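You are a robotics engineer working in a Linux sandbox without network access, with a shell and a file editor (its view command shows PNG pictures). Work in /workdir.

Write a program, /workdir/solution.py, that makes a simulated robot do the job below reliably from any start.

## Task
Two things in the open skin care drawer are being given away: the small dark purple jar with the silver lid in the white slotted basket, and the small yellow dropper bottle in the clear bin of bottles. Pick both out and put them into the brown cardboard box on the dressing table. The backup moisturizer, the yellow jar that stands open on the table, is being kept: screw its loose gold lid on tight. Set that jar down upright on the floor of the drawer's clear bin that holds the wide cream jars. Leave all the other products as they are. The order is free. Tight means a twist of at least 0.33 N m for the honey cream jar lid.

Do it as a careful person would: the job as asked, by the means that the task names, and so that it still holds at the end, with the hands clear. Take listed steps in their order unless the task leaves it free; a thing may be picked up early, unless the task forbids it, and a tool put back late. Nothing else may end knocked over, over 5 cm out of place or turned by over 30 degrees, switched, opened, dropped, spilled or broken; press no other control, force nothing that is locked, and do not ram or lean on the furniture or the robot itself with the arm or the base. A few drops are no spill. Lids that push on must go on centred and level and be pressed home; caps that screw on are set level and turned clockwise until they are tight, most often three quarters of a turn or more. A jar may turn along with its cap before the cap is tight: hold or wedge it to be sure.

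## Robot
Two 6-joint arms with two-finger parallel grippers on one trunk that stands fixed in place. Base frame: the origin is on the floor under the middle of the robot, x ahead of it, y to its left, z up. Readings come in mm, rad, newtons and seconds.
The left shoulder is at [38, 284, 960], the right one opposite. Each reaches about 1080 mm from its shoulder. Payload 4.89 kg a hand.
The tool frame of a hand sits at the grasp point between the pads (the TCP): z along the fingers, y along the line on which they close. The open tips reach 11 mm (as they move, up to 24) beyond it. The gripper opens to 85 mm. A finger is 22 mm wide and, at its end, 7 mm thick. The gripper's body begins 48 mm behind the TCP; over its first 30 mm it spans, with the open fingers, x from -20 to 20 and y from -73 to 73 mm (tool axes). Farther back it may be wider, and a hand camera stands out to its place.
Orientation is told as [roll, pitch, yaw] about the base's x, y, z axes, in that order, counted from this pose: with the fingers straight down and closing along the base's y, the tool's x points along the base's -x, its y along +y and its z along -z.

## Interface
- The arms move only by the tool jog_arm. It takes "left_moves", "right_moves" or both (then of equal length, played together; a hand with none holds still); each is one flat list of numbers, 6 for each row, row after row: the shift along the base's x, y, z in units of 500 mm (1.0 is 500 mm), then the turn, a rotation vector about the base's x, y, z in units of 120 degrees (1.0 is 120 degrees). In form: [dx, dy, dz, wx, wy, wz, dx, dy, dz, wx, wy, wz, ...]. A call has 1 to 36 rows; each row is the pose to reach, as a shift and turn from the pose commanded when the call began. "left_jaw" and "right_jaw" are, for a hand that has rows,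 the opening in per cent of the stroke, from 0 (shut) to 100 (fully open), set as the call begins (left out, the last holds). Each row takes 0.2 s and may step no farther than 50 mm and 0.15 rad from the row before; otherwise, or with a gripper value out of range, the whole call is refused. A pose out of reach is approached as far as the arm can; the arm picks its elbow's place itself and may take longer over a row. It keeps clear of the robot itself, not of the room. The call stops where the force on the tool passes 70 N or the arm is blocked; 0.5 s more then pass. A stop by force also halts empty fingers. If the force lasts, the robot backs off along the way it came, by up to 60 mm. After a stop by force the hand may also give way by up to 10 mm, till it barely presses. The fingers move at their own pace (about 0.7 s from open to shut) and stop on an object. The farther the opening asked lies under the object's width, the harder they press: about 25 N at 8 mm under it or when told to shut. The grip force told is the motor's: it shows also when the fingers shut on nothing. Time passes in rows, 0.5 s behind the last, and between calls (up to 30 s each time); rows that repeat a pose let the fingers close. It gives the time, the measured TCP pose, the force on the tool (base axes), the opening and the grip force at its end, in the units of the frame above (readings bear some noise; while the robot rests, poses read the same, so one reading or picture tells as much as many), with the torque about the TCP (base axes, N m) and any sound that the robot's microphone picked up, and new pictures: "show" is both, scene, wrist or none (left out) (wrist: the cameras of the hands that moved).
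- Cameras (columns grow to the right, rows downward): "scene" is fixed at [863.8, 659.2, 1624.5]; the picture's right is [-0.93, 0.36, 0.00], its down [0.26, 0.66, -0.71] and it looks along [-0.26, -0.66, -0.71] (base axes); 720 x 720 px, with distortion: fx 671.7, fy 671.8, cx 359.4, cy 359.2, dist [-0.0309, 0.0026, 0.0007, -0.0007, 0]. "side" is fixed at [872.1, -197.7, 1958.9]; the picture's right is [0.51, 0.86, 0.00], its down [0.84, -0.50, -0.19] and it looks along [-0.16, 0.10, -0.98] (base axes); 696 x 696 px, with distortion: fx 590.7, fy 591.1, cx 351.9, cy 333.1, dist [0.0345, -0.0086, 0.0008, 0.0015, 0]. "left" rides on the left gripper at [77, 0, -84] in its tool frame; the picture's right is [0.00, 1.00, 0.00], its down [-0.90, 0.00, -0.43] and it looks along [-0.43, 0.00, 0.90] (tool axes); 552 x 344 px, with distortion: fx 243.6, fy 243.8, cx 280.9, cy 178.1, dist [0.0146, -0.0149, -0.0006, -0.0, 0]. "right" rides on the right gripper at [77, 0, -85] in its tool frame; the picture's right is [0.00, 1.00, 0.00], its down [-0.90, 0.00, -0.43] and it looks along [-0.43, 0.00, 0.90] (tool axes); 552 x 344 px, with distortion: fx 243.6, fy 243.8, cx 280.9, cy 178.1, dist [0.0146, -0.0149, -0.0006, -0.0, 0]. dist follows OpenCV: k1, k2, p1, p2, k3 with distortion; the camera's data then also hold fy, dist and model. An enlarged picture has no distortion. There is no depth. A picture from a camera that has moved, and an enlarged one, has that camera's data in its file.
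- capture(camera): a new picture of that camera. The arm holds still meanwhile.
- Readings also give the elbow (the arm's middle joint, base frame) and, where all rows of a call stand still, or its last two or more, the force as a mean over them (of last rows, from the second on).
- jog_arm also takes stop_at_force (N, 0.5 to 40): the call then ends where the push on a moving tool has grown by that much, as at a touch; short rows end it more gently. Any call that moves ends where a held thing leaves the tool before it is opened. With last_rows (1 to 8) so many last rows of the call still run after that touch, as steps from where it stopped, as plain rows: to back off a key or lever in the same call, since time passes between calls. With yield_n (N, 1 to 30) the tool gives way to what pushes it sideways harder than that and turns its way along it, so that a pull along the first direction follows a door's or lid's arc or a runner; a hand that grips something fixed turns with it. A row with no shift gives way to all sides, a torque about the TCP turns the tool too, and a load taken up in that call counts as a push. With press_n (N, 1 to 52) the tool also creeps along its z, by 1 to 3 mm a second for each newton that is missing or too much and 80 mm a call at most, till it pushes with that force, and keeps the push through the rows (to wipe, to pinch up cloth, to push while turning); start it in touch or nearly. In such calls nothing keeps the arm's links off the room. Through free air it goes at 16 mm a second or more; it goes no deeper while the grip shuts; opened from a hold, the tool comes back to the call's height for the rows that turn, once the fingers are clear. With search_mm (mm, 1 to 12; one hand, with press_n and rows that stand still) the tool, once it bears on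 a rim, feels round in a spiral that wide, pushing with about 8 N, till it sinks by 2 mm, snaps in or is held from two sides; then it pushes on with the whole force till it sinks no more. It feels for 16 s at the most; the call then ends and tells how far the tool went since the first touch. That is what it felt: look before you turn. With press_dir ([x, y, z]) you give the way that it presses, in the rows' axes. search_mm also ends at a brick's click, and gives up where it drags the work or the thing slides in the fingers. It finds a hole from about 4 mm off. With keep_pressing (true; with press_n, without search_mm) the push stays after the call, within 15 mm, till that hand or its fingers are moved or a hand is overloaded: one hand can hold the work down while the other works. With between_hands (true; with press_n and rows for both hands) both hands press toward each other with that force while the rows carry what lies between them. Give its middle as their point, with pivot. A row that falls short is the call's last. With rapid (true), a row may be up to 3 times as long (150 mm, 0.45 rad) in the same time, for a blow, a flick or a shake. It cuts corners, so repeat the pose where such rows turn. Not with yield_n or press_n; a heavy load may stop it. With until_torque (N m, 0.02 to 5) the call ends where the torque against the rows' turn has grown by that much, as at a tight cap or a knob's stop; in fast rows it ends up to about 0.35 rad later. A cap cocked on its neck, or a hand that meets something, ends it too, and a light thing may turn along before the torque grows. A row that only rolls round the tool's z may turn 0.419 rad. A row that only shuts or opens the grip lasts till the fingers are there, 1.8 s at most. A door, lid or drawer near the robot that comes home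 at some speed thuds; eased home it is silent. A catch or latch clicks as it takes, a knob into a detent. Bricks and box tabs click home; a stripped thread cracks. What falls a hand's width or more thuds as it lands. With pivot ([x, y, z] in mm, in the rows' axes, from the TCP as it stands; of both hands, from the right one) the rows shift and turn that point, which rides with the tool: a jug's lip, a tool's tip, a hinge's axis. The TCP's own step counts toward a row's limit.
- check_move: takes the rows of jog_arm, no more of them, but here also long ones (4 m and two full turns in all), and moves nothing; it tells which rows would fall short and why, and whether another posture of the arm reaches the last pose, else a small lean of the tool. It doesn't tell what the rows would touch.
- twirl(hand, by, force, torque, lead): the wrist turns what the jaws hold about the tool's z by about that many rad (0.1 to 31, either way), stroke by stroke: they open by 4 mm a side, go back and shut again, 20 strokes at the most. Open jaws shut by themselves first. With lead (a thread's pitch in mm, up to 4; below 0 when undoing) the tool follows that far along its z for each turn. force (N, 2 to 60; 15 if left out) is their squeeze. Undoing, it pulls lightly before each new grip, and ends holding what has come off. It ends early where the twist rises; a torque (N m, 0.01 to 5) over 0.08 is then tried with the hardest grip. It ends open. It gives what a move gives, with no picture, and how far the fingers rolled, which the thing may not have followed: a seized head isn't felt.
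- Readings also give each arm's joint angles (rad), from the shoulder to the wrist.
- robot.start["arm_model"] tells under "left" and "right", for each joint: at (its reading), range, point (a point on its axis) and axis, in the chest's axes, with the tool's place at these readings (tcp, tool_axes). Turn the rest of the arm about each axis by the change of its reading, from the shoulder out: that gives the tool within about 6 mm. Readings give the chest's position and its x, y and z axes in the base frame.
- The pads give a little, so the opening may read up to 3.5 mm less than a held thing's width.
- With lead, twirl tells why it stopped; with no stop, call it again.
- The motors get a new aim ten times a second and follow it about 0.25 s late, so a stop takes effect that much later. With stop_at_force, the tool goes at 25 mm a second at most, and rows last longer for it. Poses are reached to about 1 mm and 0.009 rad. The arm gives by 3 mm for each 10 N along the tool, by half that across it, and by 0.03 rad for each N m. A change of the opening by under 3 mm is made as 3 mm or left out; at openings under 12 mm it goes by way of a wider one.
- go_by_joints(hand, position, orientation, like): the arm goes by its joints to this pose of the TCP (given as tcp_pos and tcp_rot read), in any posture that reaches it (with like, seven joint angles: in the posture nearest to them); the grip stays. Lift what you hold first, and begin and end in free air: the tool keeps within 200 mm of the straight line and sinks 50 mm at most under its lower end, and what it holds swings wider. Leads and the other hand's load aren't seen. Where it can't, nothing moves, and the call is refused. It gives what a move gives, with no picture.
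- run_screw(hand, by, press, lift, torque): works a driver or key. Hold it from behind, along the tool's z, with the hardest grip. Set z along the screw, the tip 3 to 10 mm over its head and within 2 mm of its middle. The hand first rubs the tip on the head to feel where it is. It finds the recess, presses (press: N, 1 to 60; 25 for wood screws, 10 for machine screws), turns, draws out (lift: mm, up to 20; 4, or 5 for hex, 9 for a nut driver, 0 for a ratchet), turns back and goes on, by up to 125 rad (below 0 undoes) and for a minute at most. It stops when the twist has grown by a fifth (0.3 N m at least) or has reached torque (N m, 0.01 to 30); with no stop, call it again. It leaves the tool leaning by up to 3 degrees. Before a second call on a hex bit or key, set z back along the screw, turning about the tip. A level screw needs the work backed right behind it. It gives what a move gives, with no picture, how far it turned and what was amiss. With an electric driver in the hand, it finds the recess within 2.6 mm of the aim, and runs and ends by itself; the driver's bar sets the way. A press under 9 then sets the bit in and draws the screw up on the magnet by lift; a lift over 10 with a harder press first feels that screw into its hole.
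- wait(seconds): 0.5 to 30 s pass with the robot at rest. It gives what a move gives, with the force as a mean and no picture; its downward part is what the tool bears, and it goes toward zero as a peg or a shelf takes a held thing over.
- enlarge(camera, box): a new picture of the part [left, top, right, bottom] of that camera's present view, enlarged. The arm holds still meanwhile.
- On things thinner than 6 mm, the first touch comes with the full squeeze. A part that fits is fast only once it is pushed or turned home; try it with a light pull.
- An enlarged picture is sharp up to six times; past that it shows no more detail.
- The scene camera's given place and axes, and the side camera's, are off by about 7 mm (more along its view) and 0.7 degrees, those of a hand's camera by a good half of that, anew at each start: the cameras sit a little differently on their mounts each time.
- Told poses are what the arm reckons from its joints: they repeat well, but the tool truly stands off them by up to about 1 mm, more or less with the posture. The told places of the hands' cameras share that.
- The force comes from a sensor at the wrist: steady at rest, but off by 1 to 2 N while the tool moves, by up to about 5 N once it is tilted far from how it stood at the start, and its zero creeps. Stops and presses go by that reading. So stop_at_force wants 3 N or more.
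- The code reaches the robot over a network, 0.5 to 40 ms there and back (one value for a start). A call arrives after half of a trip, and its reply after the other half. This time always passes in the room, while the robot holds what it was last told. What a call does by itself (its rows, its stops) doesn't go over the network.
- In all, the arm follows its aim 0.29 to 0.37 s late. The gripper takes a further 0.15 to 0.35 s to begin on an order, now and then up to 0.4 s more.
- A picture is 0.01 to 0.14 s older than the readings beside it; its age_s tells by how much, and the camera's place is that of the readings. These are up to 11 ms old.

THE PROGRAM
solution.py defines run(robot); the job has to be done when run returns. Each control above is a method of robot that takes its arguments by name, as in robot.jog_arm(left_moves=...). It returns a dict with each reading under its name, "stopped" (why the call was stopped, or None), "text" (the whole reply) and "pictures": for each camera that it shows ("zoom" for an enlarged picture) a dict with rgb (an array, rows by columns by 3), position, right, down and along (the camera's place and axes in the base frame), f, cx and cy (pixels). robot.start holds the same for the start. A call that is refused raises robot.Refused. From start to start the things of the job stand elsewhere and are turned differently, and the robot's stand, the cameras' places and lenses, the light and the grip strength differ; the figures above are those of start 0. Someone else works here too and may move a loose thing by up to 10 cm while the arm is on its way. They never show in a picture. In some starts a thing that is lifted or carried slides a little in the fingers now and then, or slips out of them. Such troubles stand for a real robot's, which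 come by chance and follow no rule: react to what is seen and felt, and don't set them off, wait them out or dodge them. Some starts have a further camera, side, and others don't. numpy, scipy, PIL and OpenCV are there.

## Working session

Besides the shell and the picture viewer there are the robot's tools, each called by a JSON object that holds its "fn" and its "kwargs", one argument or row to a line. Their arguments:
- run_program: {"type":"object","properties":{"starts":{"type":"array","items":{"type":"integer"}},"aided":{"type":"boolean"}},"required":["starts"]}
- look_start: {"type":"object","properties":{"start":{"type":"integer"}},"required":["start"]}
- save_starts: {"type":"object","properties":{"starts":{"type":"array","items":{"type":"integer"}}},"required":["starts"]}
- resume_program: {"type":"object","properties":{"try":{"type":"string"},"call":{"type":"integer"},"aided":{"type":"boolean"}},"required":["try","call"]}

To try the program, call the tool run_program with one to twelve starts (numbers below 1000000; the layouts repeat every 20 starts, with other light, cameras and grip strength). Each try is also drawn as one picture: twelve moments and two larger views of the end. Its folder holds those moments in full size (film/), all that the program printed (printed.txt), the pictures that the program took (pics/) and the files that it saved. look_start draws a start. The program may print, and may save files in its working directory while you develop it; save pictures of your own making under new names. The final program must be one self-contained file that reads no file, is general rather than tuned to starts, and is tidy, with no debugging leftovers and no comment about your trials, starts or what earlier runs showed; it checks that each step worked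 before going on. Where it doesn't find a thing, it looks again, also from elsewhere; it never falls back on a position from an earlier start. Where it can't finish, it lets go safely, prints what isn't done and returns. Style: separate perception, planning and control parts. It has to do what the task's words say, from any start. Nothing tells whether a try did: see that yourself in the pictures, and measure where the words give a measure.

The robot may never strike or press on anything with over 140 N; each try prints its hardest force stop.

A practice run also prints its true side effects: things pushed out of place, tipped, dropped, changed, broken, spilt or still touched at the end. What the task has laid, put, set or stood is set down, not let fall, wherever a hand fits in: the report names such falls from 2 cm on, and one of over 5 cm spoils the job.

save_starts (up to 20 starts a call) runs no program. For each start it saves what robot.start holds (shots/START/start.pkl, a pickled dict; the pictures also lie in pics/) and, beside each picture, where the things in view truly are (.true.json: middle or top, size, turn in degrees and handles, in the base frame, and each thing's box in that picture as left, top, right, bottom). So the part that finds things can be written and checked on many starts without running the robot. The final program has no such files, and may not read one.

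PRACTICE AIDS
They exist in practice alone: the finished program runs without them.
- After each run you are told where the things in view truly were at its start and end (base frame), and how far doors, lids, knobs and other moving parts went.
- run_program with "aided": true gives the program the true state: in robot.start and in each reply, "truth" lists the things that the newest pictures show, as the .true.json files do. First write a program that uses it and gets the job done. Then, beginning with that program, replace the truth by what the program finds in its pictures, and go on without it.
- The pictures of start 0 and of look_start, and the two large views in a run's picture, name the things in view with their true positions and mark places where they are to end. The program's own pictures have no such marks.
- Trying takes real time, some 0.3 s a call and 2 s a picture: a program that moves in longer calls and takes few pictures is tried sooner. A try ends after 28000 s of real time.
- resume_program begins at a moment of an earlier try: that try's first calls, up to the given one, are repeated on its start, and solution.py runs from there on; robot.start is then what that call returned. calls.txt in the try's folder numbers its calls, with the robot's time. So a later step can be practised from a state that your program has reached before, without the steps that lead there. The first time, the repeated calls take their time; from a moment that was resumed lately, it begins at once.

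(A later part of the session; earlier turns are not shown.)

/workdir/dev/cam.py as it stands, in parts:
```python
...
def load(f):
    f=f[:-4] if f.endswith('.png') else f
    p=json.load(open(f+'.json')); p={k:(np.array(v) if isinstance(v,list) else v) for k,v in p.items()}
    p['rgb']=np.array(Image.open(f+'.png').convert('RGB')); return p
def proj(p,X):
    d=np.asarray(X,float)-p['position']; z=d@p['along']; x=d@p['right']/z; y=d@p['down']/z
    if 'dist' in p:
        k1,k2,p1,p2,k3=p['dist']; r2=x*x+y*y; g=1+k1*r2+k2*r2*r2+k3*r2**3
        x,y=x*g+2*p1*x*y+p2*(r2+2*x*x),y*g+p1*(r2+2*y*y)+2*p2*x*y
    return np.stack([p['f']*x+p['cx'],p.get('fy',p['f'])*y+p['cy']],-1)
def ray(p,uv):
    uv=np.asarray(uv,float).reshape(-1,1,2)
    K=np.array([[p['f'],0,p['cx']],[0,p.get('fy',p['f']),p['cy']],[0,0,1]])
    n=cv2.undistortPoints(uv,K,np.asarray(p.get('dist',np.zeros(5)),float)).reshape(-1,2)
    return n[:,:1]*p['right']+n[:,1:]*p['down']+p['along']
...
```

View /workdir/dev/a.png

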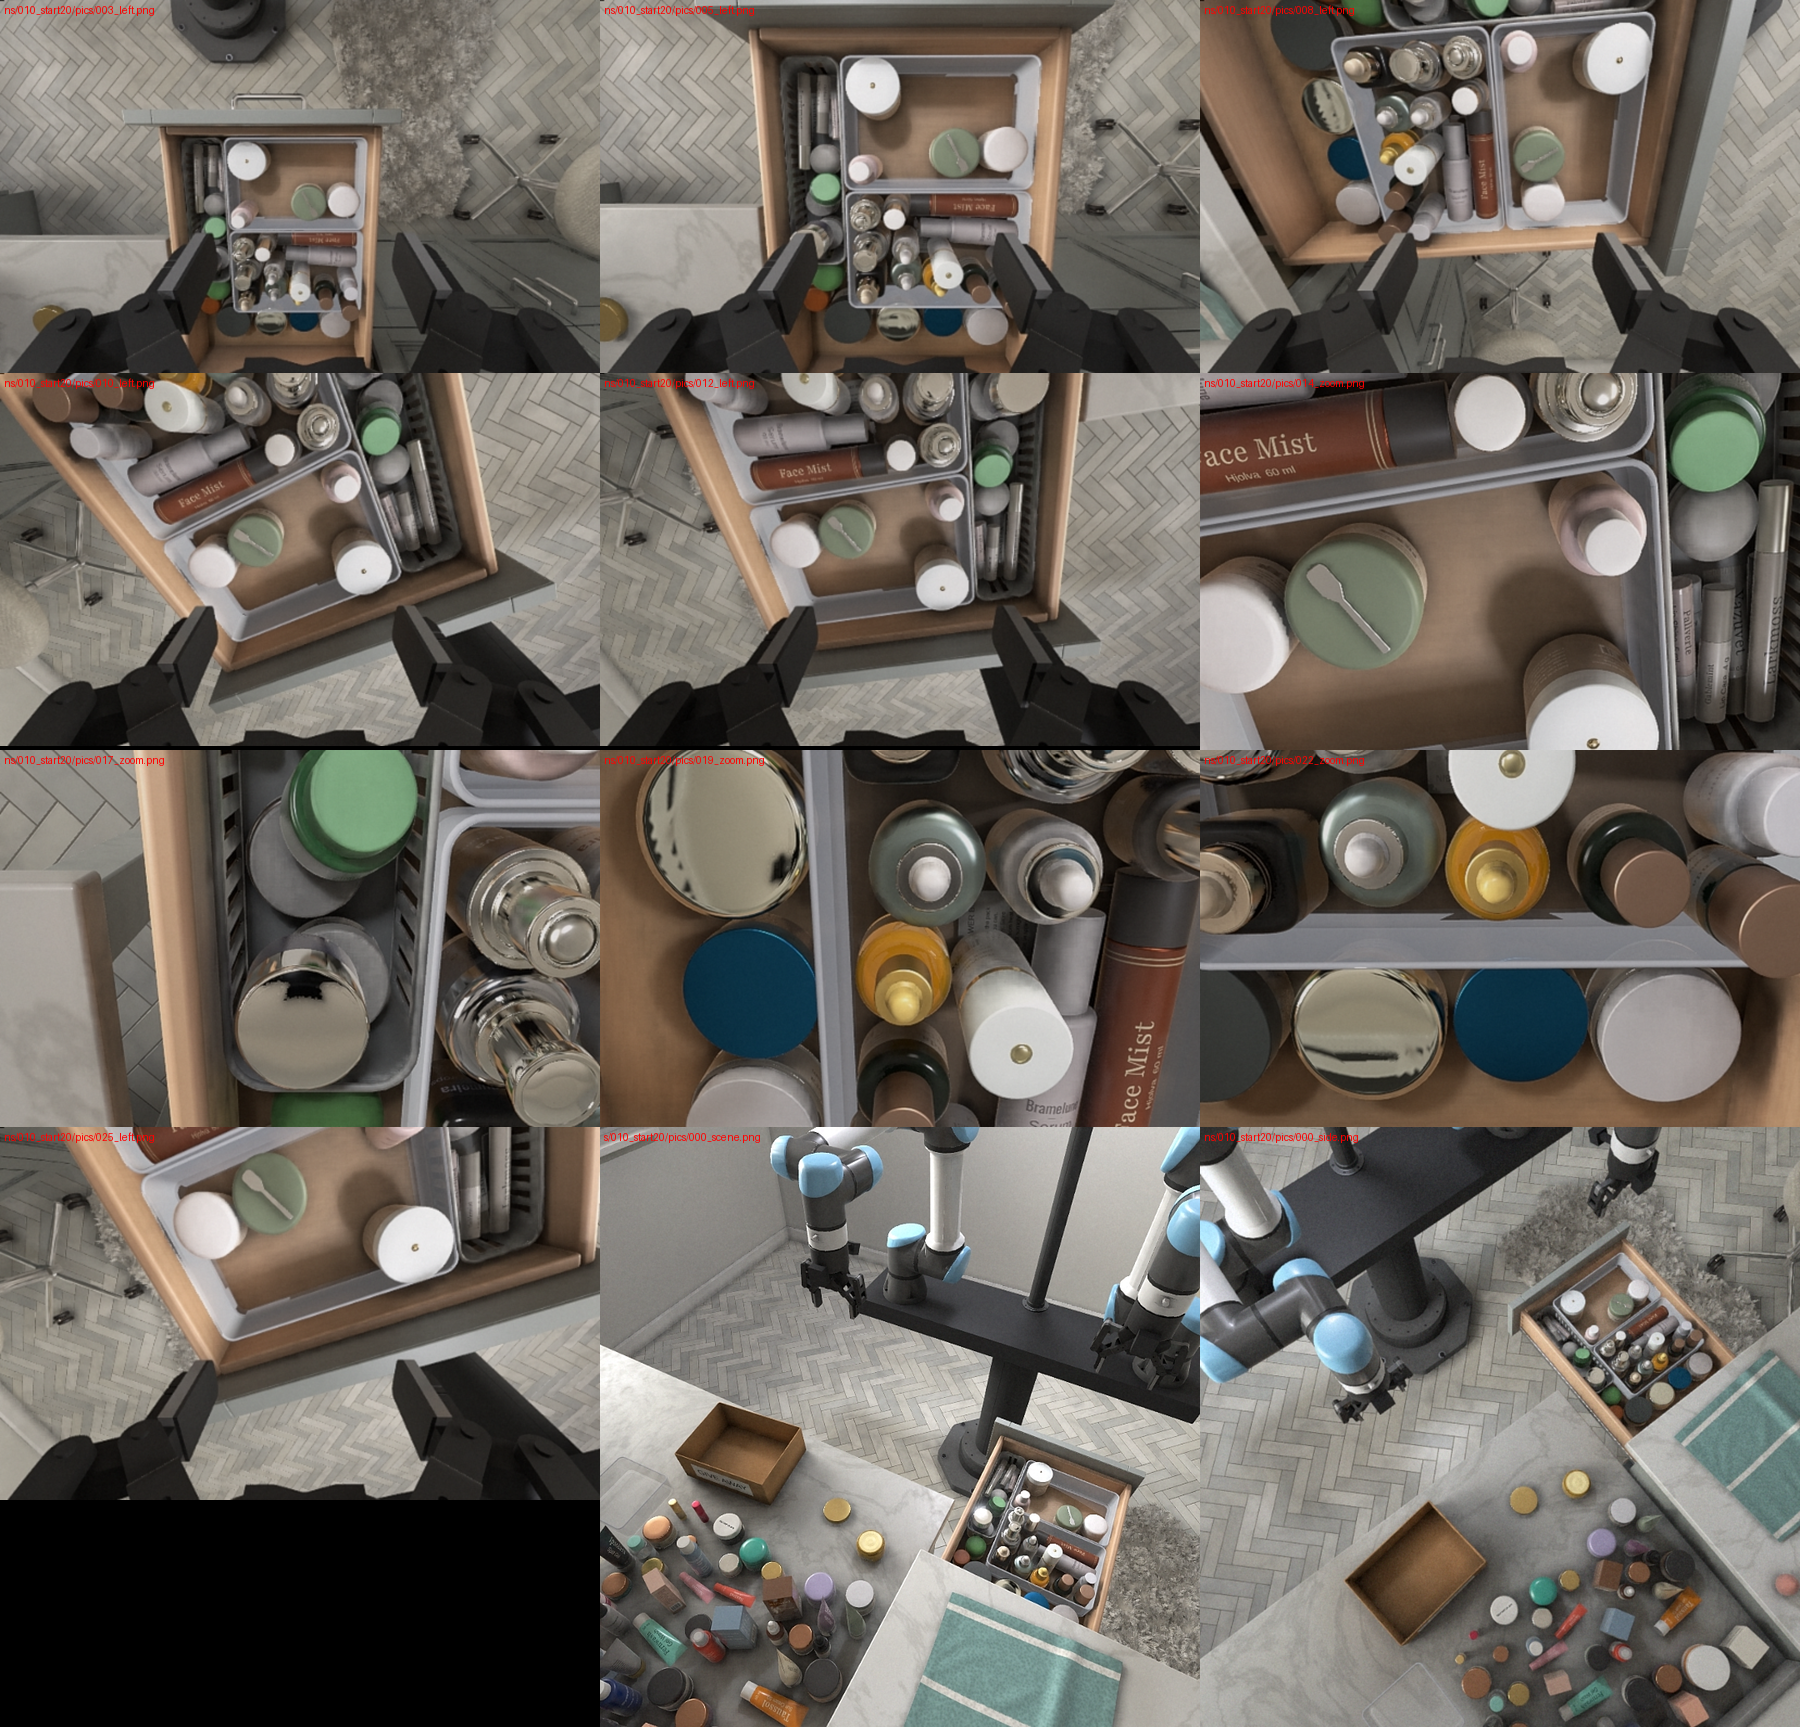

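View /workdir/dev/b.png

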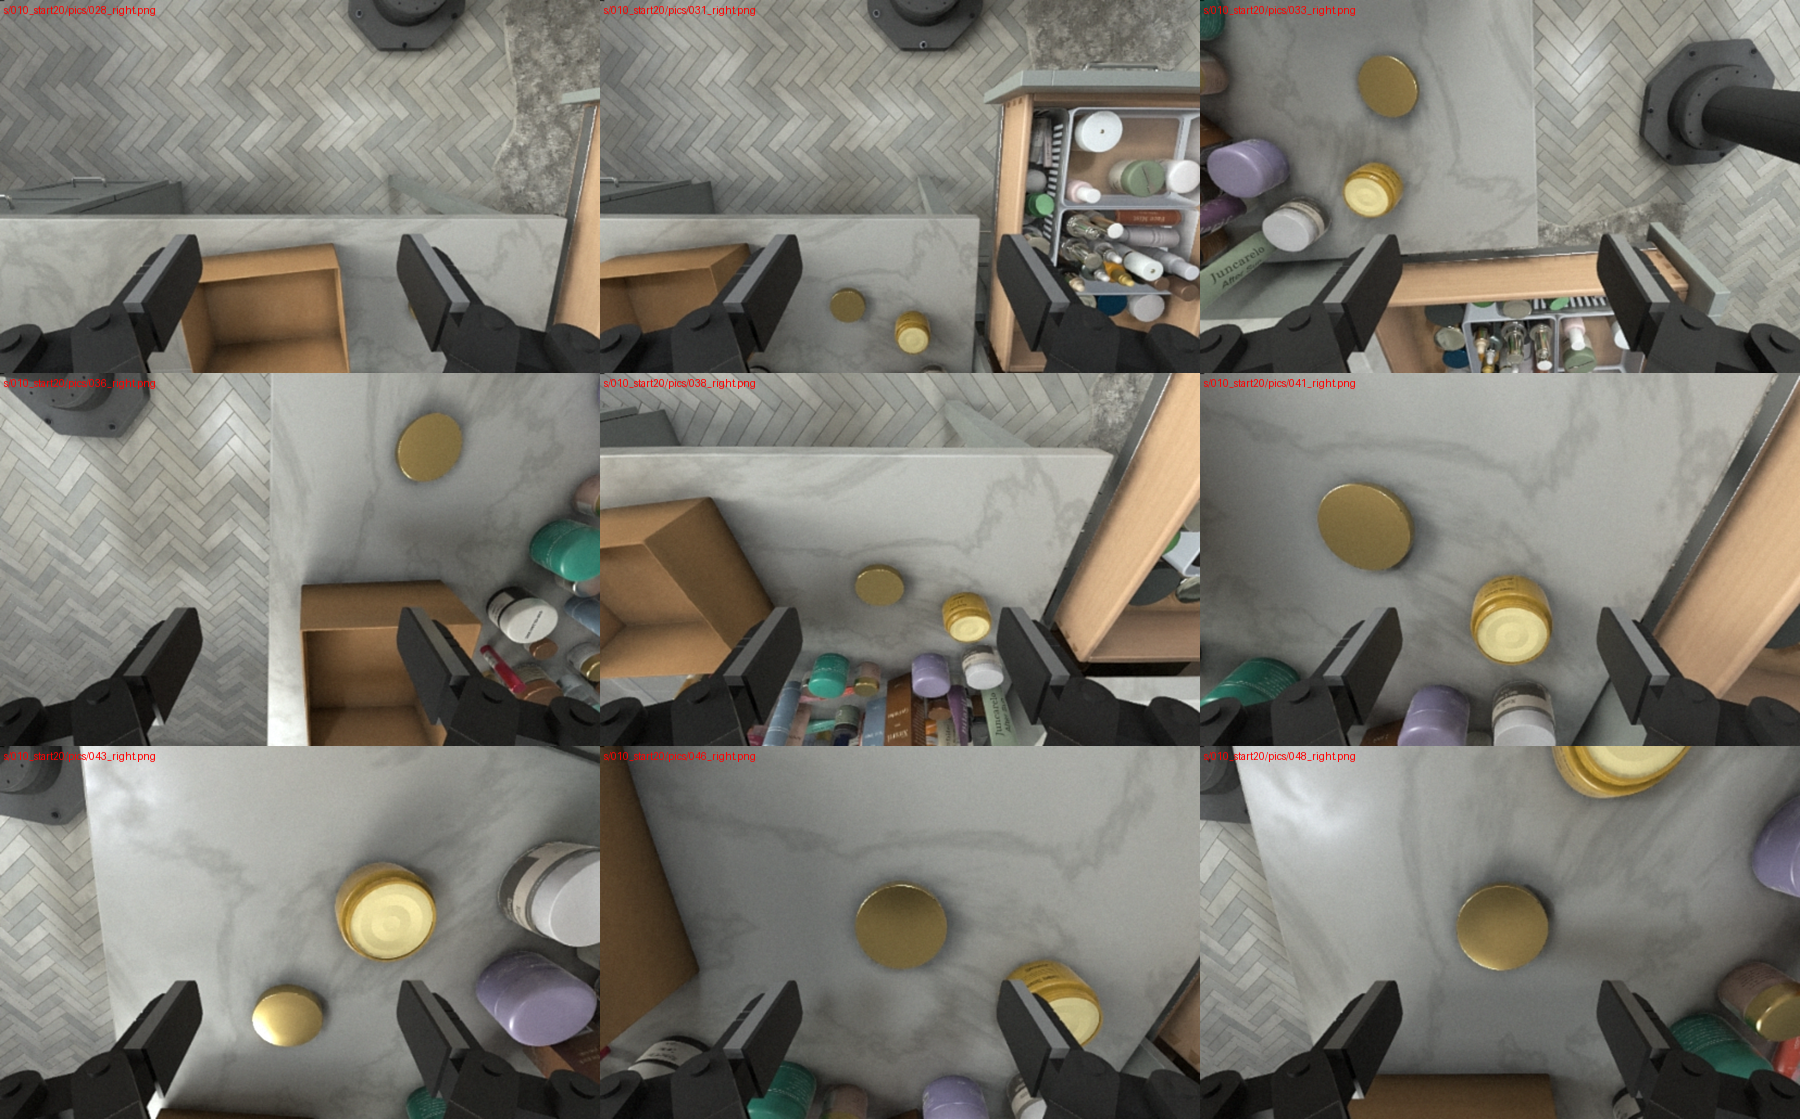

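```bash
cd /workdir; cat > dev/t1.py <<'EOF'
import pickle,numpy as np,json
D,T=pickle.load(open('runs/010_start20/data.pkl','rb'))
for k,v in D.items(): print(k,{a:(np.round(b,3).tolist() if a not in('rgb','tcp') and not isinstance(b,str) else None) for a,b in v.items() if a in('position','along','f','cx','cy','age_s')})
print(D['L0'].keys(), D['Y1'].keys())
o=np.array(T['cream bin']['top'])
for n,t in T.items():
    c=t.get('centre',t.get('top'))
    print(n,[k for k in t if k not in('name','box','size','yaw','tilt','centre','top')],np.round(np.array(c)-[o[0],o[1],0]).tolist(),t.get('size'),t.get('yaw'))
EOF
python3 dev/t1.py
```

```text
L0 {'position': [547.2, 299.4, 1200.3], 'along': [0.192, 0.002, -0.982], 'f': 243.6, 'cx': 280.9, 'cy': 178.1, 'age_s': 0.031}
L1 {'position': [649.6, 245.7, 1092.5], 'along': [0.148, -0.002, -0.989], 'f': 243.6, 'cx': 280.9, 'cy': 178.1, 'age_s': 0.037}
L2 {'position': [683.0, 208.8, 1064.4], 'along': [0.032, 0.429, -0.903], 'f': 243.6, 'cx': 280.9, 'cy': 178.1, 'age_s': 0.039}
L3 {'position': [718.1, 212.0, 1044.0], 'along': [-0.388, 0.186, -0.903], 'f': 243.6, 'cx': 280.9, 'cy': 178.1, 'age_s': 0.043}
L4 {'position': [730.4, 230.1, 1047.2], 'along': [-0.422, 0.06, -0.905], 'f': 243.6, 'cx': 280.9, 'cy': 178.1, 'age_s': 0.05}
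P1 {'position': [731.0, 230.4, 1046.7], 'along': [-0.428, 0.057, -0.902], 'f': 605.5, 'cx': 278.1, 'cy': 292.1, 'age_s': 0.025}
P2 {'position': [680.8, 129.0, 983.7], 'along': [0.434, -0.001, -0.901], 'f': 605.5, 'cx': 278.1, 'cy': 292.1, 'age_s': 0.022}
Y1 {'position': [818.0, 211.5, 1005.3], 'along': [0.0, 0.426, -0.905], 'f': 605.5, 'cx': 278.1, 'cy': 292.1, 'age_s': 0.024}
Y2 {'position': [779.9, 288.4, 1003.3], 'along': [0.435, 0.001, -0.9], 'f': 605.5, 'cx': 278.1, 'cy': 292.1, 'age_s': 0.027}
B1 {'position': [640.4, 279.5, 1003.9], 'along': [-0.401, 0.144, -0.905], 'f': 243.6, 'cx': 280.9, 'cy': 178.1, 'age_s': 0.025}
R0 {'position': [585.7, -399.4, 1200.1], 'along': [0.194, 0.001, -0.981], 'f': 243.6, 'cx': 280.9, 'cy': 178.1, 'age_s': 0.046}
R1 {'position': [586.4, -79.1, 1200.5], 'along': [0.193, 0.002, -0.981], 'f': 243.6, 'cx': 280.9, 'cy': 178.1, 'age_s': 0.05}
R2 {'position': [755.0, -195.7, 1084.3], 'along': [0.03, 0.428, -0.903], 'f': 243.6, 'cx': 280.9, 'cy': 178.1, 'age_s': 0.053}
R3 {'position': [753.6, -172.8, 1063.8], 'along': [0.029, -0.431, -0.902], 'f': 243.6, 'cx': 280.9, 'cy': 178.1, 'age_s': 0.05}
R4 {'position': [648.4, -148.4, 1027.3], 'along': [0.601, -0.002, -0.799], 'f': 243.6, 'cx': 280.9, 'cy': 178.1, 'age_s': 0.053}
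J1 {'position': [798.9, -102.6, 953.7], 'along': [0.414, 0.105, -0.904], 'f': 243.6, 'cx': 280.9, 'cy': 178.1, 'age_s': 0.025}
J2 {'position': [857.1, -9.2, 954.9], 'along': [0.09, -0.422, -0.902], 'f': 243.6, 'cx': 280.9, 'cy': 178.1, 'age_s': 0.028}
D1 {'position': [803.7, -189.8, 940.3], 'along': [0.43, 0.06, -0.901], 'f': 243.6, 'cx': 280.9, 'cy': 178.1, 'age_s': 0.03}
D2 {'position': [871.4, -102.5, 939.5], 'along': [0.046, -0.427, -0.903], 'f': 243.6, 'cx': 280.9, 'cy': 178.1, 'age_s': 0.032}
dict_keys(['position', 'right', 'down', 'along', 'f', 'cx', 'cy', 'fy', 'dist', 'model', 'age_s', 'rgb', 'tcp']) dict_keys(['position', 'right', 'down', 'along', 'f', 'cx', 'cy', 'age_s', 'rgb', 'tcp'])
retinol cream jar ['foot_top_z'] [139.0, -156.0, 779.0] [41.0, 40.0, 42.0] 0.0
give-away box ['foot_top_z'] [247.0, -743.0, 805.0] [240.0, 180.0, 90.0] 96.0
glow oil bottle ['foot_top_z'] [199.0, 3.0, 757.0] [38.0, 38.0, 47.0] -90.0
honey cream jar ['foot_top_z'] [307.0, -349.0, 780.0] [62.0, 61.0, 40.0] -29.0
cream bin [] [0.0, 0.0, 734.0] [217.0, 143.0] -90.0
rose lotion bottle cap ['foot_top_z'] [51.0, -89.0, 807.0] [21.0, 21.0, 22.0] -90.0
neck cream jar lid ['foot_top_z'] [-41.0, -75.0, 790.0] [59.0, 59.0, 16.0] -90.0
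vitamin serum bottle cap ['foot_top_z'] [103.0, -52.0, 802.0] [23.0, 23.0, 40.0] -90.0
cream spatula ['foot_top_z'] [32.0, 21.0, 780.0] [10.0, 48.0, 2.0] -62.0
renewing serum bottle dropper ['foot_top_z'] [104.0, -88.0, 786.0] [22.0, 22.0, 87.0] -90.0
plumping cream jar lid ['foot_top_z'] [32.0, 21.0, 771.0] [60.0, 60.0, 17.0] -90.0
barrier cream jar lid ['foot_top_z'] [28.0, 80.0, 776.0] [53.0, 53.0, 17.0] -90.0
day lotion bottle cap ['foot_top_z'] [163.0, 7.0, 813.0] [32.0, 32.0, 35.0] -90.0
neck cream jar ['foot_top_z'] [-41.0, -75.0, 764.0] [58.0, 57.0, 62.0] -90.0
essence bottle cap ['foot_top_z'] [147.0, -84.0, 809.0] [31.0, 31.0, 42.0] -90.0
peptide serum bottle dropper ['foot_top_z'] [150.0, -40.0, 783.0] [23.0, 23.0, 81.0] -90.0
rose lotion bottle ['foot_top_z'] [51.0, -89.0, 768.0] [35.0, 35.0, 69.0] -90.0
vitamin serum bottle ['foot_top_z'] [103.0, -52.0, 762.0] [33.0, 33.0, 57.0] -90.0
calming serum bottle dropper ['foot_top_z'] [190.0, -39.0, 774.0] [22.0, 22.0, 63.0] -90.0
face mist bottle cap ['foot_top_z'] [177.0, 91.0, 801.0] [24.0, 24.0, 24.0] -50.0
skin care drawer ['handles', 'moves', 'axis', 'now', 'shut_open'] [68.0, -33.0, 755.0] None None
retinol cream jar lid ['foot_top_z'] [139.0, -156.0, 794.0] [42.0, 42.0, 19.0] 0.0
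black serum bottle dropper ['foot_top_z'] [200.0, -86.0, 781.0] [26.0, 26.0, 76.0] -89.0
lip scrub jar lid ['foot_top_z'] [74.0, -138.0, 775.0] [34.0, 34.0, 11.0] 111.0
eye balm jar lid ['foot_top_z'] [140.0, -144.0, 753.0] [42.0, 42.0, 10.0] -90.0
lip mask jar lid ['foot_top_z'] [194.0, -146.0, 764.0] [45.0, 45.0, 22.0] -90.0
lip scrub jar ['foot_top_z'] [78.0, -141.0, 763.0] [42.0, 41.0, 28.0] 111.0
cleansing oil bottle cap ['foot_top_z'] [199.0, 50.0, 792.0] [24.0, 24.0, 31.0] -70.0
glow oil bottle dropper ['foot_top_z'] [199.0, 3.0, 774.0] [21.0, 21.0, 63.0] -90.0
night serum bottle cap ['foot_top_z'] [210.0, 90.0, 800.0] [29.0, 29.0, 33.0] -60.0
day lotion bottle ['foot_top_z'] [163.0, 7.0, 769.0] [31.0, 31.0, 71.0] -90.0
water gel jar lid ['foot_top_z'] [259.0, 12.0, 757.0] [55.0, 55.0, 13.0] -90.0
day cream jar lid ['foot_top_z'] [417.0, -310.0, 798.0] [55.0, 55.0, 14.0] -40.0
plumping cream jar ['foot_top_z'] [32.0, 21.0, 755.0] [58.0, 57.0, 42.0] -90.0
barrier cream jar ['foot_top_z'] [28.0, 80.0, 757.0] [52.0, 51.0, 47.0] -90.0
long lip serum pen cap ['foot_top_z'] [37.0, -171.0, 753.0] [14.0, 14.0, 30.0] -93.0
honey cream jar lid ['foot_top_z'] [262.0, -465.0, 766.0] [62.0, 62.0, 12.0] -90.0
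eye cream jar lid ['foot_top_z'] [231.0, -164.0, 756.0] [36.0, 36.0, 13.0] -90.0
lip balm tin lid ['foot_top_z'] [96.0, -154.0, 746.0] [41.0, 41.0, 7.0] -90.0
sleep cream jar lid ['foot_top_z'] [442.0, -390.0, 797.0] [60.0, 60.0, 17.0] -132.0
aloe cream jar lid ['foot_top_z'] [442.0, -555.0, 803.0] [58.0, 58.0, 19.0] -15.0
expired clay mask jar lid ['foot_top_z'] [422.0, -645.0, 798.0] [58.0, 58.0, 15.0] -90.0
aloe cream jar ['foot_top_z'] [442.0, -555.0, 782.0] [58.0, 57.0, 44.0] -15.0
expired clay mask jar ['foot_top_z'] [422.0, -645.0, 781.0] [58.0, 57.0, 42.0] -90.0
shea butter jar lid ['foot_top_z'] [459.0, -496.0, 795.0] [44.0, 44.0, 12.0] -16.0
lip balm stick cap ['foot_top_z'] [422.0, -725.0, 816.0] [17.0, 17.0, 27.0] -90.0
day cream jar ['foot_top_z'] [417.0, -310.0, 781.0] [59.0, 58.0, 42.0] -40.0
sleep cream jar ['foot_top_z'] [442.0, -390.0, 781.0] [60.0, 59.0, 42.0] -132.0
after sun tube ['foot_top_z'] [470.0, -287.0, 831.0] [47.0, 33.0, 115.0] 74.0
hand cream tube ['foot_top_z'] [492.0, -342.0, 824.0] [47.0, 33.0, 101.0] 25.0
after sun tube cap ['foot_top_z'] [470.0, -287.0, 770.0] [34.0, 34.0, 20.0] 74.0
shea butter jar ['foot_top_z'] [459.0, -496.0, 779.0] [44.0, 43.0, 37.0] -16.0
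eye patches carton ['foot_top_z'] [500.0, -432.0, 819.0] [53.0, 40.0, 118.0] -53.0
```

```bash
cd /workdir; cat > dev/ba.py <<'EOF'
import pickle,numpy as np,cv2,sys,time
sys.path.insert(0,'dev')
from cam import *
from scipy.spatial.transform import Rotation as Rot
from scipy.optimize import least_squares
def corrected(p,m):
    P,R=p['tcp']; Q=R@Rot.from_rotvec(m[3:]).as_matrix()@R.T
    q=dict(p); q['position']=np.array(p['position'])+R@m[:3]
    for k in('right','down','along'): q[k]=Q@np.array(p[k])
    return q
def prep(p):
    p=dict(p)
    for k in('position','right','down','along'): p[k]=np.array(p[k],float)
    return p
sift=cv2.SIFT_create(contrastThreshold=0.01,enable_precise_upscale=True)
def feats(p):
    g=cv2.cvtColor(p['rgb'],cv2.COLOR_RGB2GRAY)
    k,d=sift.detectAndCompute(g,None)
    uv=np.array([a.pt for a in k]); r=ray(p,uv); r/=np.linalg.norm(r,axis=1)[:,None]
    return r,d,np.array([a.size for a in k])/p['f']
def gap(c1,r1,c2,r2):
    b=c2-c1; n=np.cross(r1,r2); s=np.linalg.norm(n,axis=-1)+1e-9
    t1=np.sum(np.cross(b,r2)*n,-1)/s**2; t2=np.sum(np.cross(b,r1)*n,-1)/s**2
    return np.sum(b*n,-1)/s,t1,t2,s
def calib(ps,verbose=False):
    F=[feats(p) for p in ps]; M=[]
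    for i in range(len(ps)):
        for j in range(i):
            m=cv2.BFMatcher().knnMatch(F[i][1],F[j][1],k=2)
            m=[a for a,b in m if a.distance<0.8*b.distance]
            if not m: continue
            a=np.array([x.queryIdx for x in m]); b=np.array([x.trainIdx for x in m])
            g,t1,t2,s=gap(ps[i]['position'],F[i][0][a],ps[j]['position'],F[j][0][b])
            z=ps[i]['position'][2]+t1*F[i][0][a][:,2]
            ok=(np.abs(g)<12+.02*t1)&(t1>130)&(t2>130)&(z>-150)&(z<920)&(s>.03)
            for x,y in zip(a[ok],b[ok]):
                M.append((i,j,F[i][0][x],F[j][0][y]))
            if verbose: print(i,j,len(m),ok.sum(),(z[ok]>600).sum())
    I=np.array([m[0] for m in M]);J=np.array([m[1] for m in M]);A=np.array([m[2] for m in M]);B=np.array([m[3] for m in M])
    Rs=np.array([p['tcp'][1] for p in ps]); C=np.array([p['position'] for p in ps])
    def res(m):
        Q=Rs@Rot.from_rotvec(m[3:]).as_matrix()@Rs.transpose(0,2,1); c=C+Rs@m[:3]
        g,t1,t2,s=gap(c[I],np.einsum('nij,nj->ni',Q[I],A),c[J],np.einsum('nij,nj->ni',Q[J],B))
        return g/(0.5+np.hypot(t1,t2)*0.002)
    m=np.zeros(6)
    for sc in(5,2,1):
        s=least_squares(lambda m:np.r_[res(m),m[:3]/3,m[3:]/.006],m,loss='cauchy',f_scale=sc,x_scale=[1,1,1,.003,.003,.003]); m=s.x
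    r=res(m); cov=np.linalg.inv(s.jac.T@s.jac)
    return m,len(M),np.median(np.abs(r)),np.sqrt(np.diag(cov))
if __name__=='__main__':
  for s in range(20,30):
    D,T=pickle.load(open(f'runs/010_start{s}/data.pkl','rb'))
    for tags in (['L0','L1','L2','L3','B1'],['R0','R1','R2','R3','R4','J1','J2','D1','D2']):
        t=time.time(); m,n,med,sd=calib([prep(D[k]) for k in tags if k in D],s==20 and 0)
        print(s,tags[0],n,round(med,2),np.round(m[:3],1),np.round(np.degrees(m[3:]),2),'sd',np.round(sd[:3],1),np.round(np.degrees(sd[3:]),2),round(time.time()-t,1))
EOF
python3 dev/ba.py
```

```text
20 L0 700 0.45 [ 1.5  0.3 -6.6] [-0.06 -0.18 -0.08] sd [0.4 0.2 1.3] [0.03 0.05 0.11] 0.5
20 R0 1020 0.44 [-5.6  2.8  3.8] [-0.11 -0.07 -0.05] sd [0.2 0.2 0.8] [0.02 0.03 0.03] 1.0
21 L0 777 0.48 [ 2.2 -3.8 -0.8] [-0.58  0.1   0.32] sd [0.4 0.2 1.3] [0.03 0.04 0.16] 0.4
21 R0 1086 0.44 [-1.2  1.5  1.7] [-0.01  0.16 -0.13] sd [0.3 0.2 0.8] [0.02 0.03 0.03] 0.9
22 L0 560 0.63 [-4.3 -3.6 -2.5] [-0.03  0.    0.07] sd [0.4 0.3 1.4] [0.04 0.05 0.16] 0.4
22 R0 1783 0.43 [-2.3  0.5 -2.8] [-0.15  0.15  0.13] sd [0.2 0.2 0.5] [0.02 0.03 0.03] 0.9
23 L0 678 0.55 [-0.7 -0.7 -2.2] [ 0.1  -0.36  0.  ] sd [0.4 0.3 1.3] [0.05 0.05 0.15] 0.4
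23 R0 807 0.53 [-3.3  3.3  2.4] [-0.21  0.   -0.26] sd [0.2 0.2 0.7] [0.04 0.04 0.04] 0.7
24 L0 762 0.5 [-1.5 -4.1 -5.1] [-0.25  0.33 -0.15] sd [0.3 0.2 1.3] [0.03 0.04 0.13] 0.4
24 R0 991 0.54 [1.2 5.4 0.2] [ 0.04 -0.05 -0.07] sd [0.2 0.2 0.7] [0.03 0.03 0.03] 1.0
25 L0 927 0.42 [-4.6  0.2  0.1] [0.1  0.01 0.1 ] sd [0.3 0.2 1. ] [0.03 0.04 0.15] 0.6
25 R0 813 0.66 [ 1.4 -2.2 -4.4] [ 0.   -0.21 -0.23] sd [0.4 0.3 1. ] [0.03 0.05 0.04] 1.3
26 L0 791 0.51 [-2.7  0.6  7.6] [ 0.02 -0.02  0.45] sd [0.4 0.2 1.4] [0.04 0.04 0.13] 0.5
26 R0 1987 0.34 [1.6 0.4 0.2] [ 0.28  0.34 -0.03] sd [0.2 0.1 0.5] [0.02 0.02 0.02] 0.9
27 L0 726 0.61 [ 0.1  1.1 -3.8] [-0.06 -0.23 -0.15] sd [0.4 0.3 1.3] [0.05 0.04 0.22] 0.6
27 R0 1668 0.29 [ 0.4 -0.5  0.4] [-0.58  0.33 -0.09] sd [0.2 0.1 0.4] [0.02 0.03 0.02] 0.6
28 L0 546 0.58 [-1.4  2.2  6.3] [ 0.23  0.06 -0.01] sd [0.4 0.3 1.5] [0.04 0.07 0.17] 0.5
28 R0 735 0.56 [-3.1 -3.7  2.1] [0.05 0.12 0.33] sd [0.4 0.2 1. ] [0.03 0.05 0.04] 0.8
29 L0 893 0.37 [ 1.2 -3.3 -6. ] [0.08 0.24 0.14] sd [0.4 0.2 1.3] [0.02 0.04 0.12] 0.7
29 R0 901 0.62 [-4.5 -4.8 11.1] [-0.17 -0.35 -0.31] sd [0.3 0.2 1. ] [0.03 0.03 0.04] 1.2
```

```bash
cd /workdir; cat > dev/t2.py <<'EOF'
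import sys; sys.path.insert(0,'dev')
from ba import *
from scipy import ndimage, fft
def fmask(p):
    m=np.ones(p['rgb'].shape[:2],np.float32)
    if 'dist' in p:
        cv2.fillPoly(m,[np.array([[0,270],[110,245],[150,200],[200,200],[205,260],[160,345],[0,345]]),np.array([[552,270],[442,245],[402,200],[352,200],[347,260],[392,345],[552,345]]),np.array([[0,320],[552,320],[552,345],[0,345]])],0)
    return m
def field(p,X,Y,z):
    uv=proj(p,np.stack([X,Y,np.full(X.shape,z)],-1)).astype(np.float32)
    im=cv2.remap(p['log'],uv[...,0],uv[...,1],cv2.INTER_LINEAR); m=cv2.remap(p['m'],uv[...,0],uv[...,1],cv2.INTER_NEAREST)
    m=cv2.erode(m,np.ones((5,5)))
    im=cv2.GaussianBlur(im,(0,0),.7)
    gx=cv2.Sobel(im,cv2.CV_32F,0,1)/8; gy=cv2.Sobel(im,cv2.CV_32F,1,0)/8
    E=((gx+1j*gy)**2).mean(-1); a=np.abs(E)
    loc=cv2.GaussianBlur(a,(0,0),2.5)
    return E/(a+.7*loc+.012**2)*m,m
if __name__=='__main__':
  for s in map(int,sys.argv[1:]):
    D,T=pickle.load(open(f'runs/010_start{s}/data.pkl','rb'))
    ps=[prep(D[k]) for k in ['L0','L1','L2','L3','B1']]
    m=calib(ps)[0]
    ps=[corrected(prep(D[k]),m) for k in ['L0','L1','L2','L3','B1','Y1','Y2']]
    for p in ps: p['log']=np.log(p['rgb'].astype(np.float32)+20); p['m']=fmask(p)
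    o=np.array(T['cream bin']['top'])
    xs=np.arange(o[0]-120,o[0]+312); ys=np.arange(o[1]-220,o[1]+140); X,Y=np.meshgrid(xs,ys,indexing='ij')
    t=time.time()
    zs=np.arange(744,850,3.); rs=np.arange(9,33,1.)
    kx=fft.fftfreq(len(xs),1/len(xs))[:,None]; ky=fft.fftfreq(len(ys),1/len(ys))[None]
    K=[]
    for r in rs:
        w=np.exp(-.5*((np.hypot(kx,ky)-r)/.6)**2); w/=w.sum(); K.append(np.conj(fft.fft2(w*np.exp(2j*np.arctan2(ky,kx)))).astype(np.complex64))
    S=np.zeros((len(zs),len(rs))+X.shape,np.float32); ims=[]
    for i,z in enumerate(zs):
        F=[field(p,X,Y,z) for p in ps]; E=sum(f[0] for f in F)/(sum(f[1] for f in F)+.5)
        if z in(783,804,813,828): ims.append(np.abs(E))
        f=fft.fft2(E.astype(np.complex64))
        for j,k in enumerate(K): S[i,j]=fft.ifft2(f*k).real
    print('t',time.time()-t)
    cv2.imwrite('dev/a.png',np.hstack(ims)*400)
    B=S.max((0,1)); pk=np.argwhere((B==ndimage.maximum_filter(B,13))&(B>.2)); pk=pk[np.argsort(-B[pk[:,0],pk[:,1]])]
    for a,b in pk[:40]:
        i,j=np.unravel_index(S[:,:,a,b].argmax(),S.shape[:2]); c=np.array([xs[a],ys[b],zs[i]])
        n=min((n for n in T if 'foot_top_z' in T[n]),key=lambda n:np.linalg.norm(np.r_[T[n]['centre'][:2],T[n]['foot_top_z'][1]]-c))
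        print(round(float(B[a,b]),2),np.round(c-[o[0],o[1],0]),rs[j],n,np.round(c-np.r_[T[n]['centre'][:2],T[n]['foot_top_z'][1]]),T[n]['size'][0]/2)
EOF
python3 dev/t2.py 20
```

```text
t 5.759188890457153
0.63 [103. -52. 819.] 12.0 vitamin serum bottle cap [ 0.  0. -2.] 11.5
0.6 [-40. -75. 798.] 29.0 neck cream jar lid [1. 0. 0.] 29.5
0.54 [ 28.  76. 783.] 25.0 barrier cream jar lid [ 0. -4. -1.] 26.5
0.5 [ 33.  20. 777.] 29.0 plumping cream jar [ 1. -1.  1.] 29.0
0.48 [  74. -138.  774.] 17.0 lip scrub jar [ -4.   3. -13.] 21.0
0.48 [104. -87. 795.] 18.0 renewing serum bottle dropper [  0.   1. -35.] 11.0
0.47 [200.  50. 804.] 12.0 cleansing oil bottle cap [ 1.  0. -3.] 12.0
0.47 [264.  70. 774.] 27.0 water gel jar lid [ 5. 58. 10.] 27.5
0.46 [163.   7. 828.] 16.0 day lotion bottle cap [ 0.  0. -2.] 16.0
0.46 [ 52. -89. 792.] 17.0 rose lotion bottle [  1.   0. -10.] 17.5
0.46 [150. -40. 789.] 17.0 peptide serum bottle dropper [  0.   0. -34.] 11.5
0.45 [260.  12. 762.] 27.0 water gel jar lid [ 1.  0. -2.] 27.5
0.42 [ 263. -121.  765.] 32.0 eye cream jar lid [32. 43.  2.] 18.0
0.42 [176.  89. 813.] 12.0 face mist bottle cap [-1. -2.  1.] 12.0
0.42 [262. -50. 765.] 29.0 water gel jar lid [  3. -62.   1.] 27.5
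0.4 [  37. -146.  753.] 16.0 long lip serum pen cap [  0.  25. -10.] 7.0
0.4 [148. -84. 825.] 13.0 essence bottle cap [ 1.  0. -4.] 15.5
0.35 [209.  89. 816.] 14.0 night serum bottle cap [-1. -1.  0.] 14.5
0.33 [191. -38. 771.] 20.0 calming serum bottle dropper [  1.   1. -34.] 11.0
0.32 [201. -86. 801.] 13.0 black serum bottle dropper [  1.   0. -17.] 13.0
0.3 [ 62. 100. 783.] 14.0 barrier cream jar lid [34. 20. -1.] 26.5
0.29 [199.   2. 792.] 10.0 glow oil bottle [ 0. -1. 12.] 19.0
0.29 [  81. -121.  849.] 12.0 renewing serum bottle dropper [-23. -33.  19.] 11.0
0.29 [102.  92. 762.] 15.0 barrier cream jar [ 74.  12. -18.] 26.0
0.28 [ -57. -164.  756.] 9.0 long lip serum pen cap [-94.   7.  -7.] 7.0
0.27 [ 213. -103.  837.] 25.0 black serum bottle dropper [ 13. -17.  19.] 13.0
0.26 [ -1. -60. 744.] 27.0 neck cream jar [ 40.  15. -51.] 29.0
0.26 [ 50.  23. 780.] 12.0 cream spatula [18.  2. -1.] 5.0
0.25 [  96. -155.  744.] 21.0 lip balm tin lid [ 0. -1. -5.] 20.5
0.25 [ 162. -130.  774.] 13.0 eye balm jar lid [22. 14. 16.] 21.0
0.25 [ 202. -145.  756.] 19.0 lip mask jar lid [  8.   1. -19.] 22.5
0.25 [138.  87. 768.] 19.0 face mist bottle cap [-39.  -4. -44.] 12.0
0.24 [  46. -170.  753.] 9.0 long lip serum pen cap [  9.   1. -10.] 7.0
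0.24 [165.  86. 831.] 11.0 face mist bottle cap [-12.  -5.  19.] 12.0
0.24 [177. -85. 846.] 10.0 essence bottle cap [30. -1. 17.] 15.5
0.23 [  36. -117.  849.] 11.0 rose lotion bottle cap [-15. -28.  32.] 10.5
0.23 [134.  50. 765.] 11.0 day lotion bottle [-29.  43. -39.] 15.5
0.23 [  62. -215.  819.] 24.0 long lip serum pen cap [ 25. -44.  56.] 7.0
0.23 [129.  -9. 753.] 10.0 vitamin serum bottle [ 26.  43. -37.] 16.5
0.22 [  -2. -219.  810.] 22.0 long lip serum pen cap [-39. -48.  47.] 7.0[ WARN:0@6.627] global loadsave.cpp:1063 imwrite_ Unsupported depth image for selected encoder is fallbacked to CV_8U.
```

View /workdir/dev/a.png

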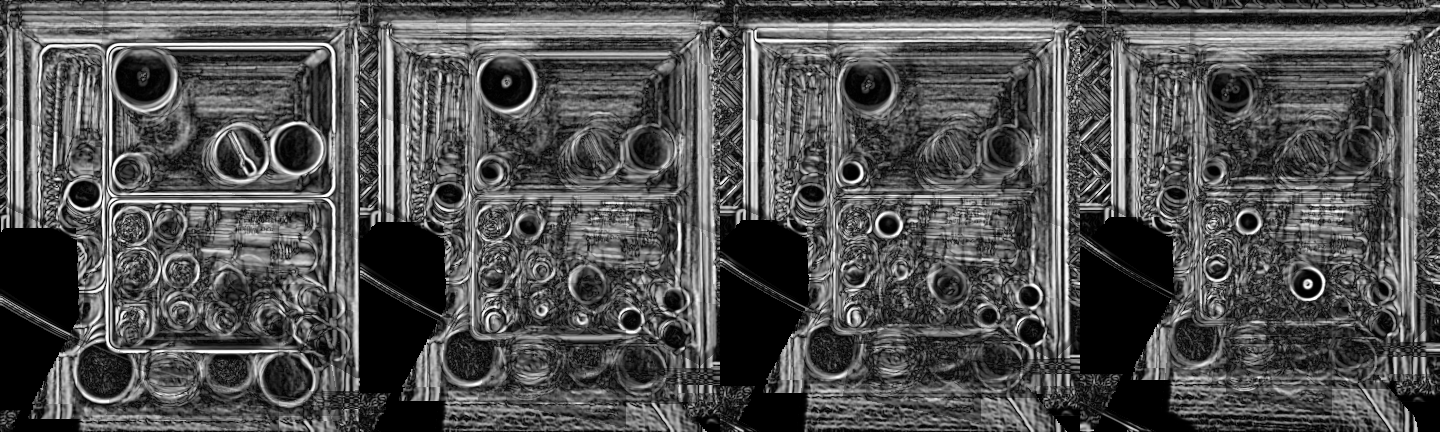

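```bash
cd /workdir; cat > dev/t3.py <<'EOF'
import pickle,numpy as np
S=pickle.load(open('shots/0/start.pkl','rb'))
for h in('left','right'):
    print(h,S['arm_model'][h])
print([k for k in S]); print(S['text'][:1500])
EOF
python3 dev/t3.py; head -30 runs/010_start20/calls.txt | cut -c1-220; grep -h '^turn' runs/009_start10/printed.txt | head -12 | cut -c1-330
```

```text
left {'at': [0.16301, -0.00838, 0.0, 1.56573, 1.55666, 1.56992, 0.16424], 'range': [[-2.96706, 2.96706], [-1.65806, 1.95477], [0.0, 0.0], [0.03491, 2.86234], [-1.15192, 4.76475], [-2.96706, 2.96706], [-3.05433, 3.05433]], 'point': [[60.0, 420.0, 0.0], [37.6, 283.8, 0.0], [37.6, 283.8, 0.0], [55.4, 413.7, 425.0], [442.1, 350.1, 430.2], [421.5, 224.8, 430.2], [520.1, 208.5, 330.1]], 'axis': [[0.0, 0.0, -1.0], [0.1622, 0.9868, 0.0], [0.0, 0.0, 0.0], [0.1622, 0.9868, 0.0], [-0.1622, -0.9868, 0.0], [0.9868, -0.1622, -0.0008], [0.0009, 0.0007, 1.0]], 'slides': [False, False, False, False, False, False, False], 'tcp': [520.0, 208.4, 188.1], 'tool_axes': [[-1.0, -0.0013, 0.0009], [-0.0013, 1.0, -0.0007], [-0.0009, -0.0007, -1.0]]}
right {'at': [0.22602, 0.05794, 0.0, 1.46189, 1.51931, 1.57045, 0.22619], 'range': [[-2.96706, 2.96706], [-1.65806, 1.95477], [0.0, 0.0], [0.03491, 2.86234], [-1.15192, 4.76475], [-2.96706, 2.96706], [-3.05433, 3.05433]], 'point': [[60.0, -420.0, 0.0], [29.1, -285.5, 0.0], [29.1, -285.5, 0.0], [82.4, -407.7, 424.3], [463.9, -319.9, 444.3], [435.5, -196.2, 444.3], [532.9, -173.7, 344.2]], 'axis': [[0.0, 0.0, 1.0], [-0.2241, 0.9746, 0.0], [0.0, 0.0, 0.0], [-0.2241, 0.9746, 0.0], [0.2241, -0.9746, 0.0], [-0.9746, -0.2241, 0.0004], [-0.0004, 0.0002, -1.0]], 'slides': [False, False, False, False, False, False, False], 'tcp': [532.8, -173.7, 202.2], 'tool_axes': [[-1.0, 0.0001, 0.0004],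 [0.0001, 1.0, 0.0002], [-0.0004, 0.0002, -1.0]]}
['stopped', 'text', 'time', 'left_tcp_pos', 'left_tcp_rot', 'left_wrist_force', 'left_wrist_torque', 'left_width', 'left_grasp_force', 'left_joint angles', 'left_elbow', 'right_tcp_pos', 'right_tcp_rot', 'right_wrist_force', 'right_wrist_torque', 'right_width', 'right_grasp_force', 'right_joint angles', 'right_elbow', 'chest position', 'chest axes', 'pictures', 'arm_model']
time: 0.0
left_tcp_pos: [520.0, 208.3, 1148.1]
left_tcp_rot: [0.0, 0.001, 0.002]
left_wrist_force: [0.0, 0.0, 0.0]
left_wrist_torque: [0.0, 0.0, 0.0]
left_width: 85.3
left_grasp_force: 0.1
left_joint angles: [0.162, -0.009, 0.0, 1.566, 1.557, 1.571, 0.164]
left_elbow: [55.1, 413.9, 1385.0]
right_tcp_pos: [532.7, -173.6, 1162.1]
right_tcp_rot: [0.0, 0.0, 0.0]
right_wrist_force: [0.0, 0.0, 0.0]
right_wrist_torque: [0.0, 0.0, 0.0]
right_width: 85.3
right_grasp_force: 0.1
right_joint angles: [0.227, 0.058, 0.0, 1.463, 1.52, 1.571, 0.227]
right_elbow: [82.1, -407.9, 1384.1]
chest position: [0.0, -0.0, 960.0]
chest axes: [[1.0, 0.0, 0.0], [0.0, 1.0, 0.0], [0.0, 0.0, 1.0]]
1 1.3 s jog_arm
2 2.6 s jog_arm
3 2.7 s capture
4 4.5 s jog_arm
5 4.5 s capture
6 7.7 s jog_arm
7 7.7 s capture
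8 10.5 s jog_arm
9 10.5 s capture
10 11.7 s jog_arm
11 11.7 s capture
12 12.5 s jog_arm
13 12.5 s enlarge
14 17.9 s jog_arm
15 17.9 s enlarge
16 21.3 s jog_arm
17 21.3 s enlarge
18 24.7 s jog_arm
19 24.7 s enlarge
20 29.9 s jog_arm
21 29.9 s capture
22 33.1 s jog_arm
23 34.7 s jog_arm
24 34.7 s capture
25 37.4 s jog_arm
26 37.4 s capture
27 40.5 s jog_arm
28 40.6 s capture
29 46.0 s jog_arm
30 46.0 s capture
turn -0.1 {} t 108.1 [725.5, 5.0, 811.8] [0.003, -0.002, 0.408] w 61.6 F [-0.6, -0.5, 0.6] T [-0.07, -0.08, 0.71] None []
turn -0.1 {} t 110.2 [726.0, 5.2, 811.7] [0.001, -0.004, 0.323] w 61.6 F [1.7, -1.1, 0.7] T [0.02, 0.01, 1.06] None []
turn -0.1 {} t 112.3 [725.6, 5.1, 811.7] [0.0, -0.005, 0.211] w 62.1 F [1.7, -2.2, -0.2] T [0.07, 0.08, 0.81] None []
turn -0.1 {} t 114.4 [725.7, 4.9, 811.7] [0.002, -0.003, 0.112] w 61.6 F [0.8, -0.7, 0.0] T [-0.13, 0.01, 0.69] None []
turn -0.1 {} t 116.5 [725.6, 4.8, 811.7] [0.0, -0.005, 0.021] w 61.6 F [0.7, -1.2, 0.7] T [-0.05, 0.02, 1.0] None []
turn -0.1 {} t 118.6 [725.3, 5.0, 811.8] [0.002, -0.002, -0.091] w 62.1 F [1.5, -2.6, 0.1] T [-0.04, -0.01, 0.69] None []
turn -0.1 {} t 120.7 [725.5, 5.1, 811.8] [0.0, -0.002, -0.189] w 61.6 F [0.8, -2.8, 0.1] T [-0.06, 0.06, 0.77] None []
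turn -0.1 {} t 122.8 [724.8, 5.2, 811.7] [0.0, -0.001, -0.281] w 61.6 F [1.2, -2.9, 0.0] T [-0.05, 0.03, 1.04] None []
turn -0.1 {} t 124.9 [724.9, 5.1, 811.6] [-0.002, 0.0, -0.387] w 62.1 F [-0.1, -1.3, 0.4] T [-0.02, -0.01, 0.73] None []
turn -0.1 {} t 127.0 [725.2, 5.3, 811.7] [-0.002, -0.002, -0.496] w 61.6 F [0.7, -2.4, 0.4] T [-0.08, -0.02, 0.64] None []
```

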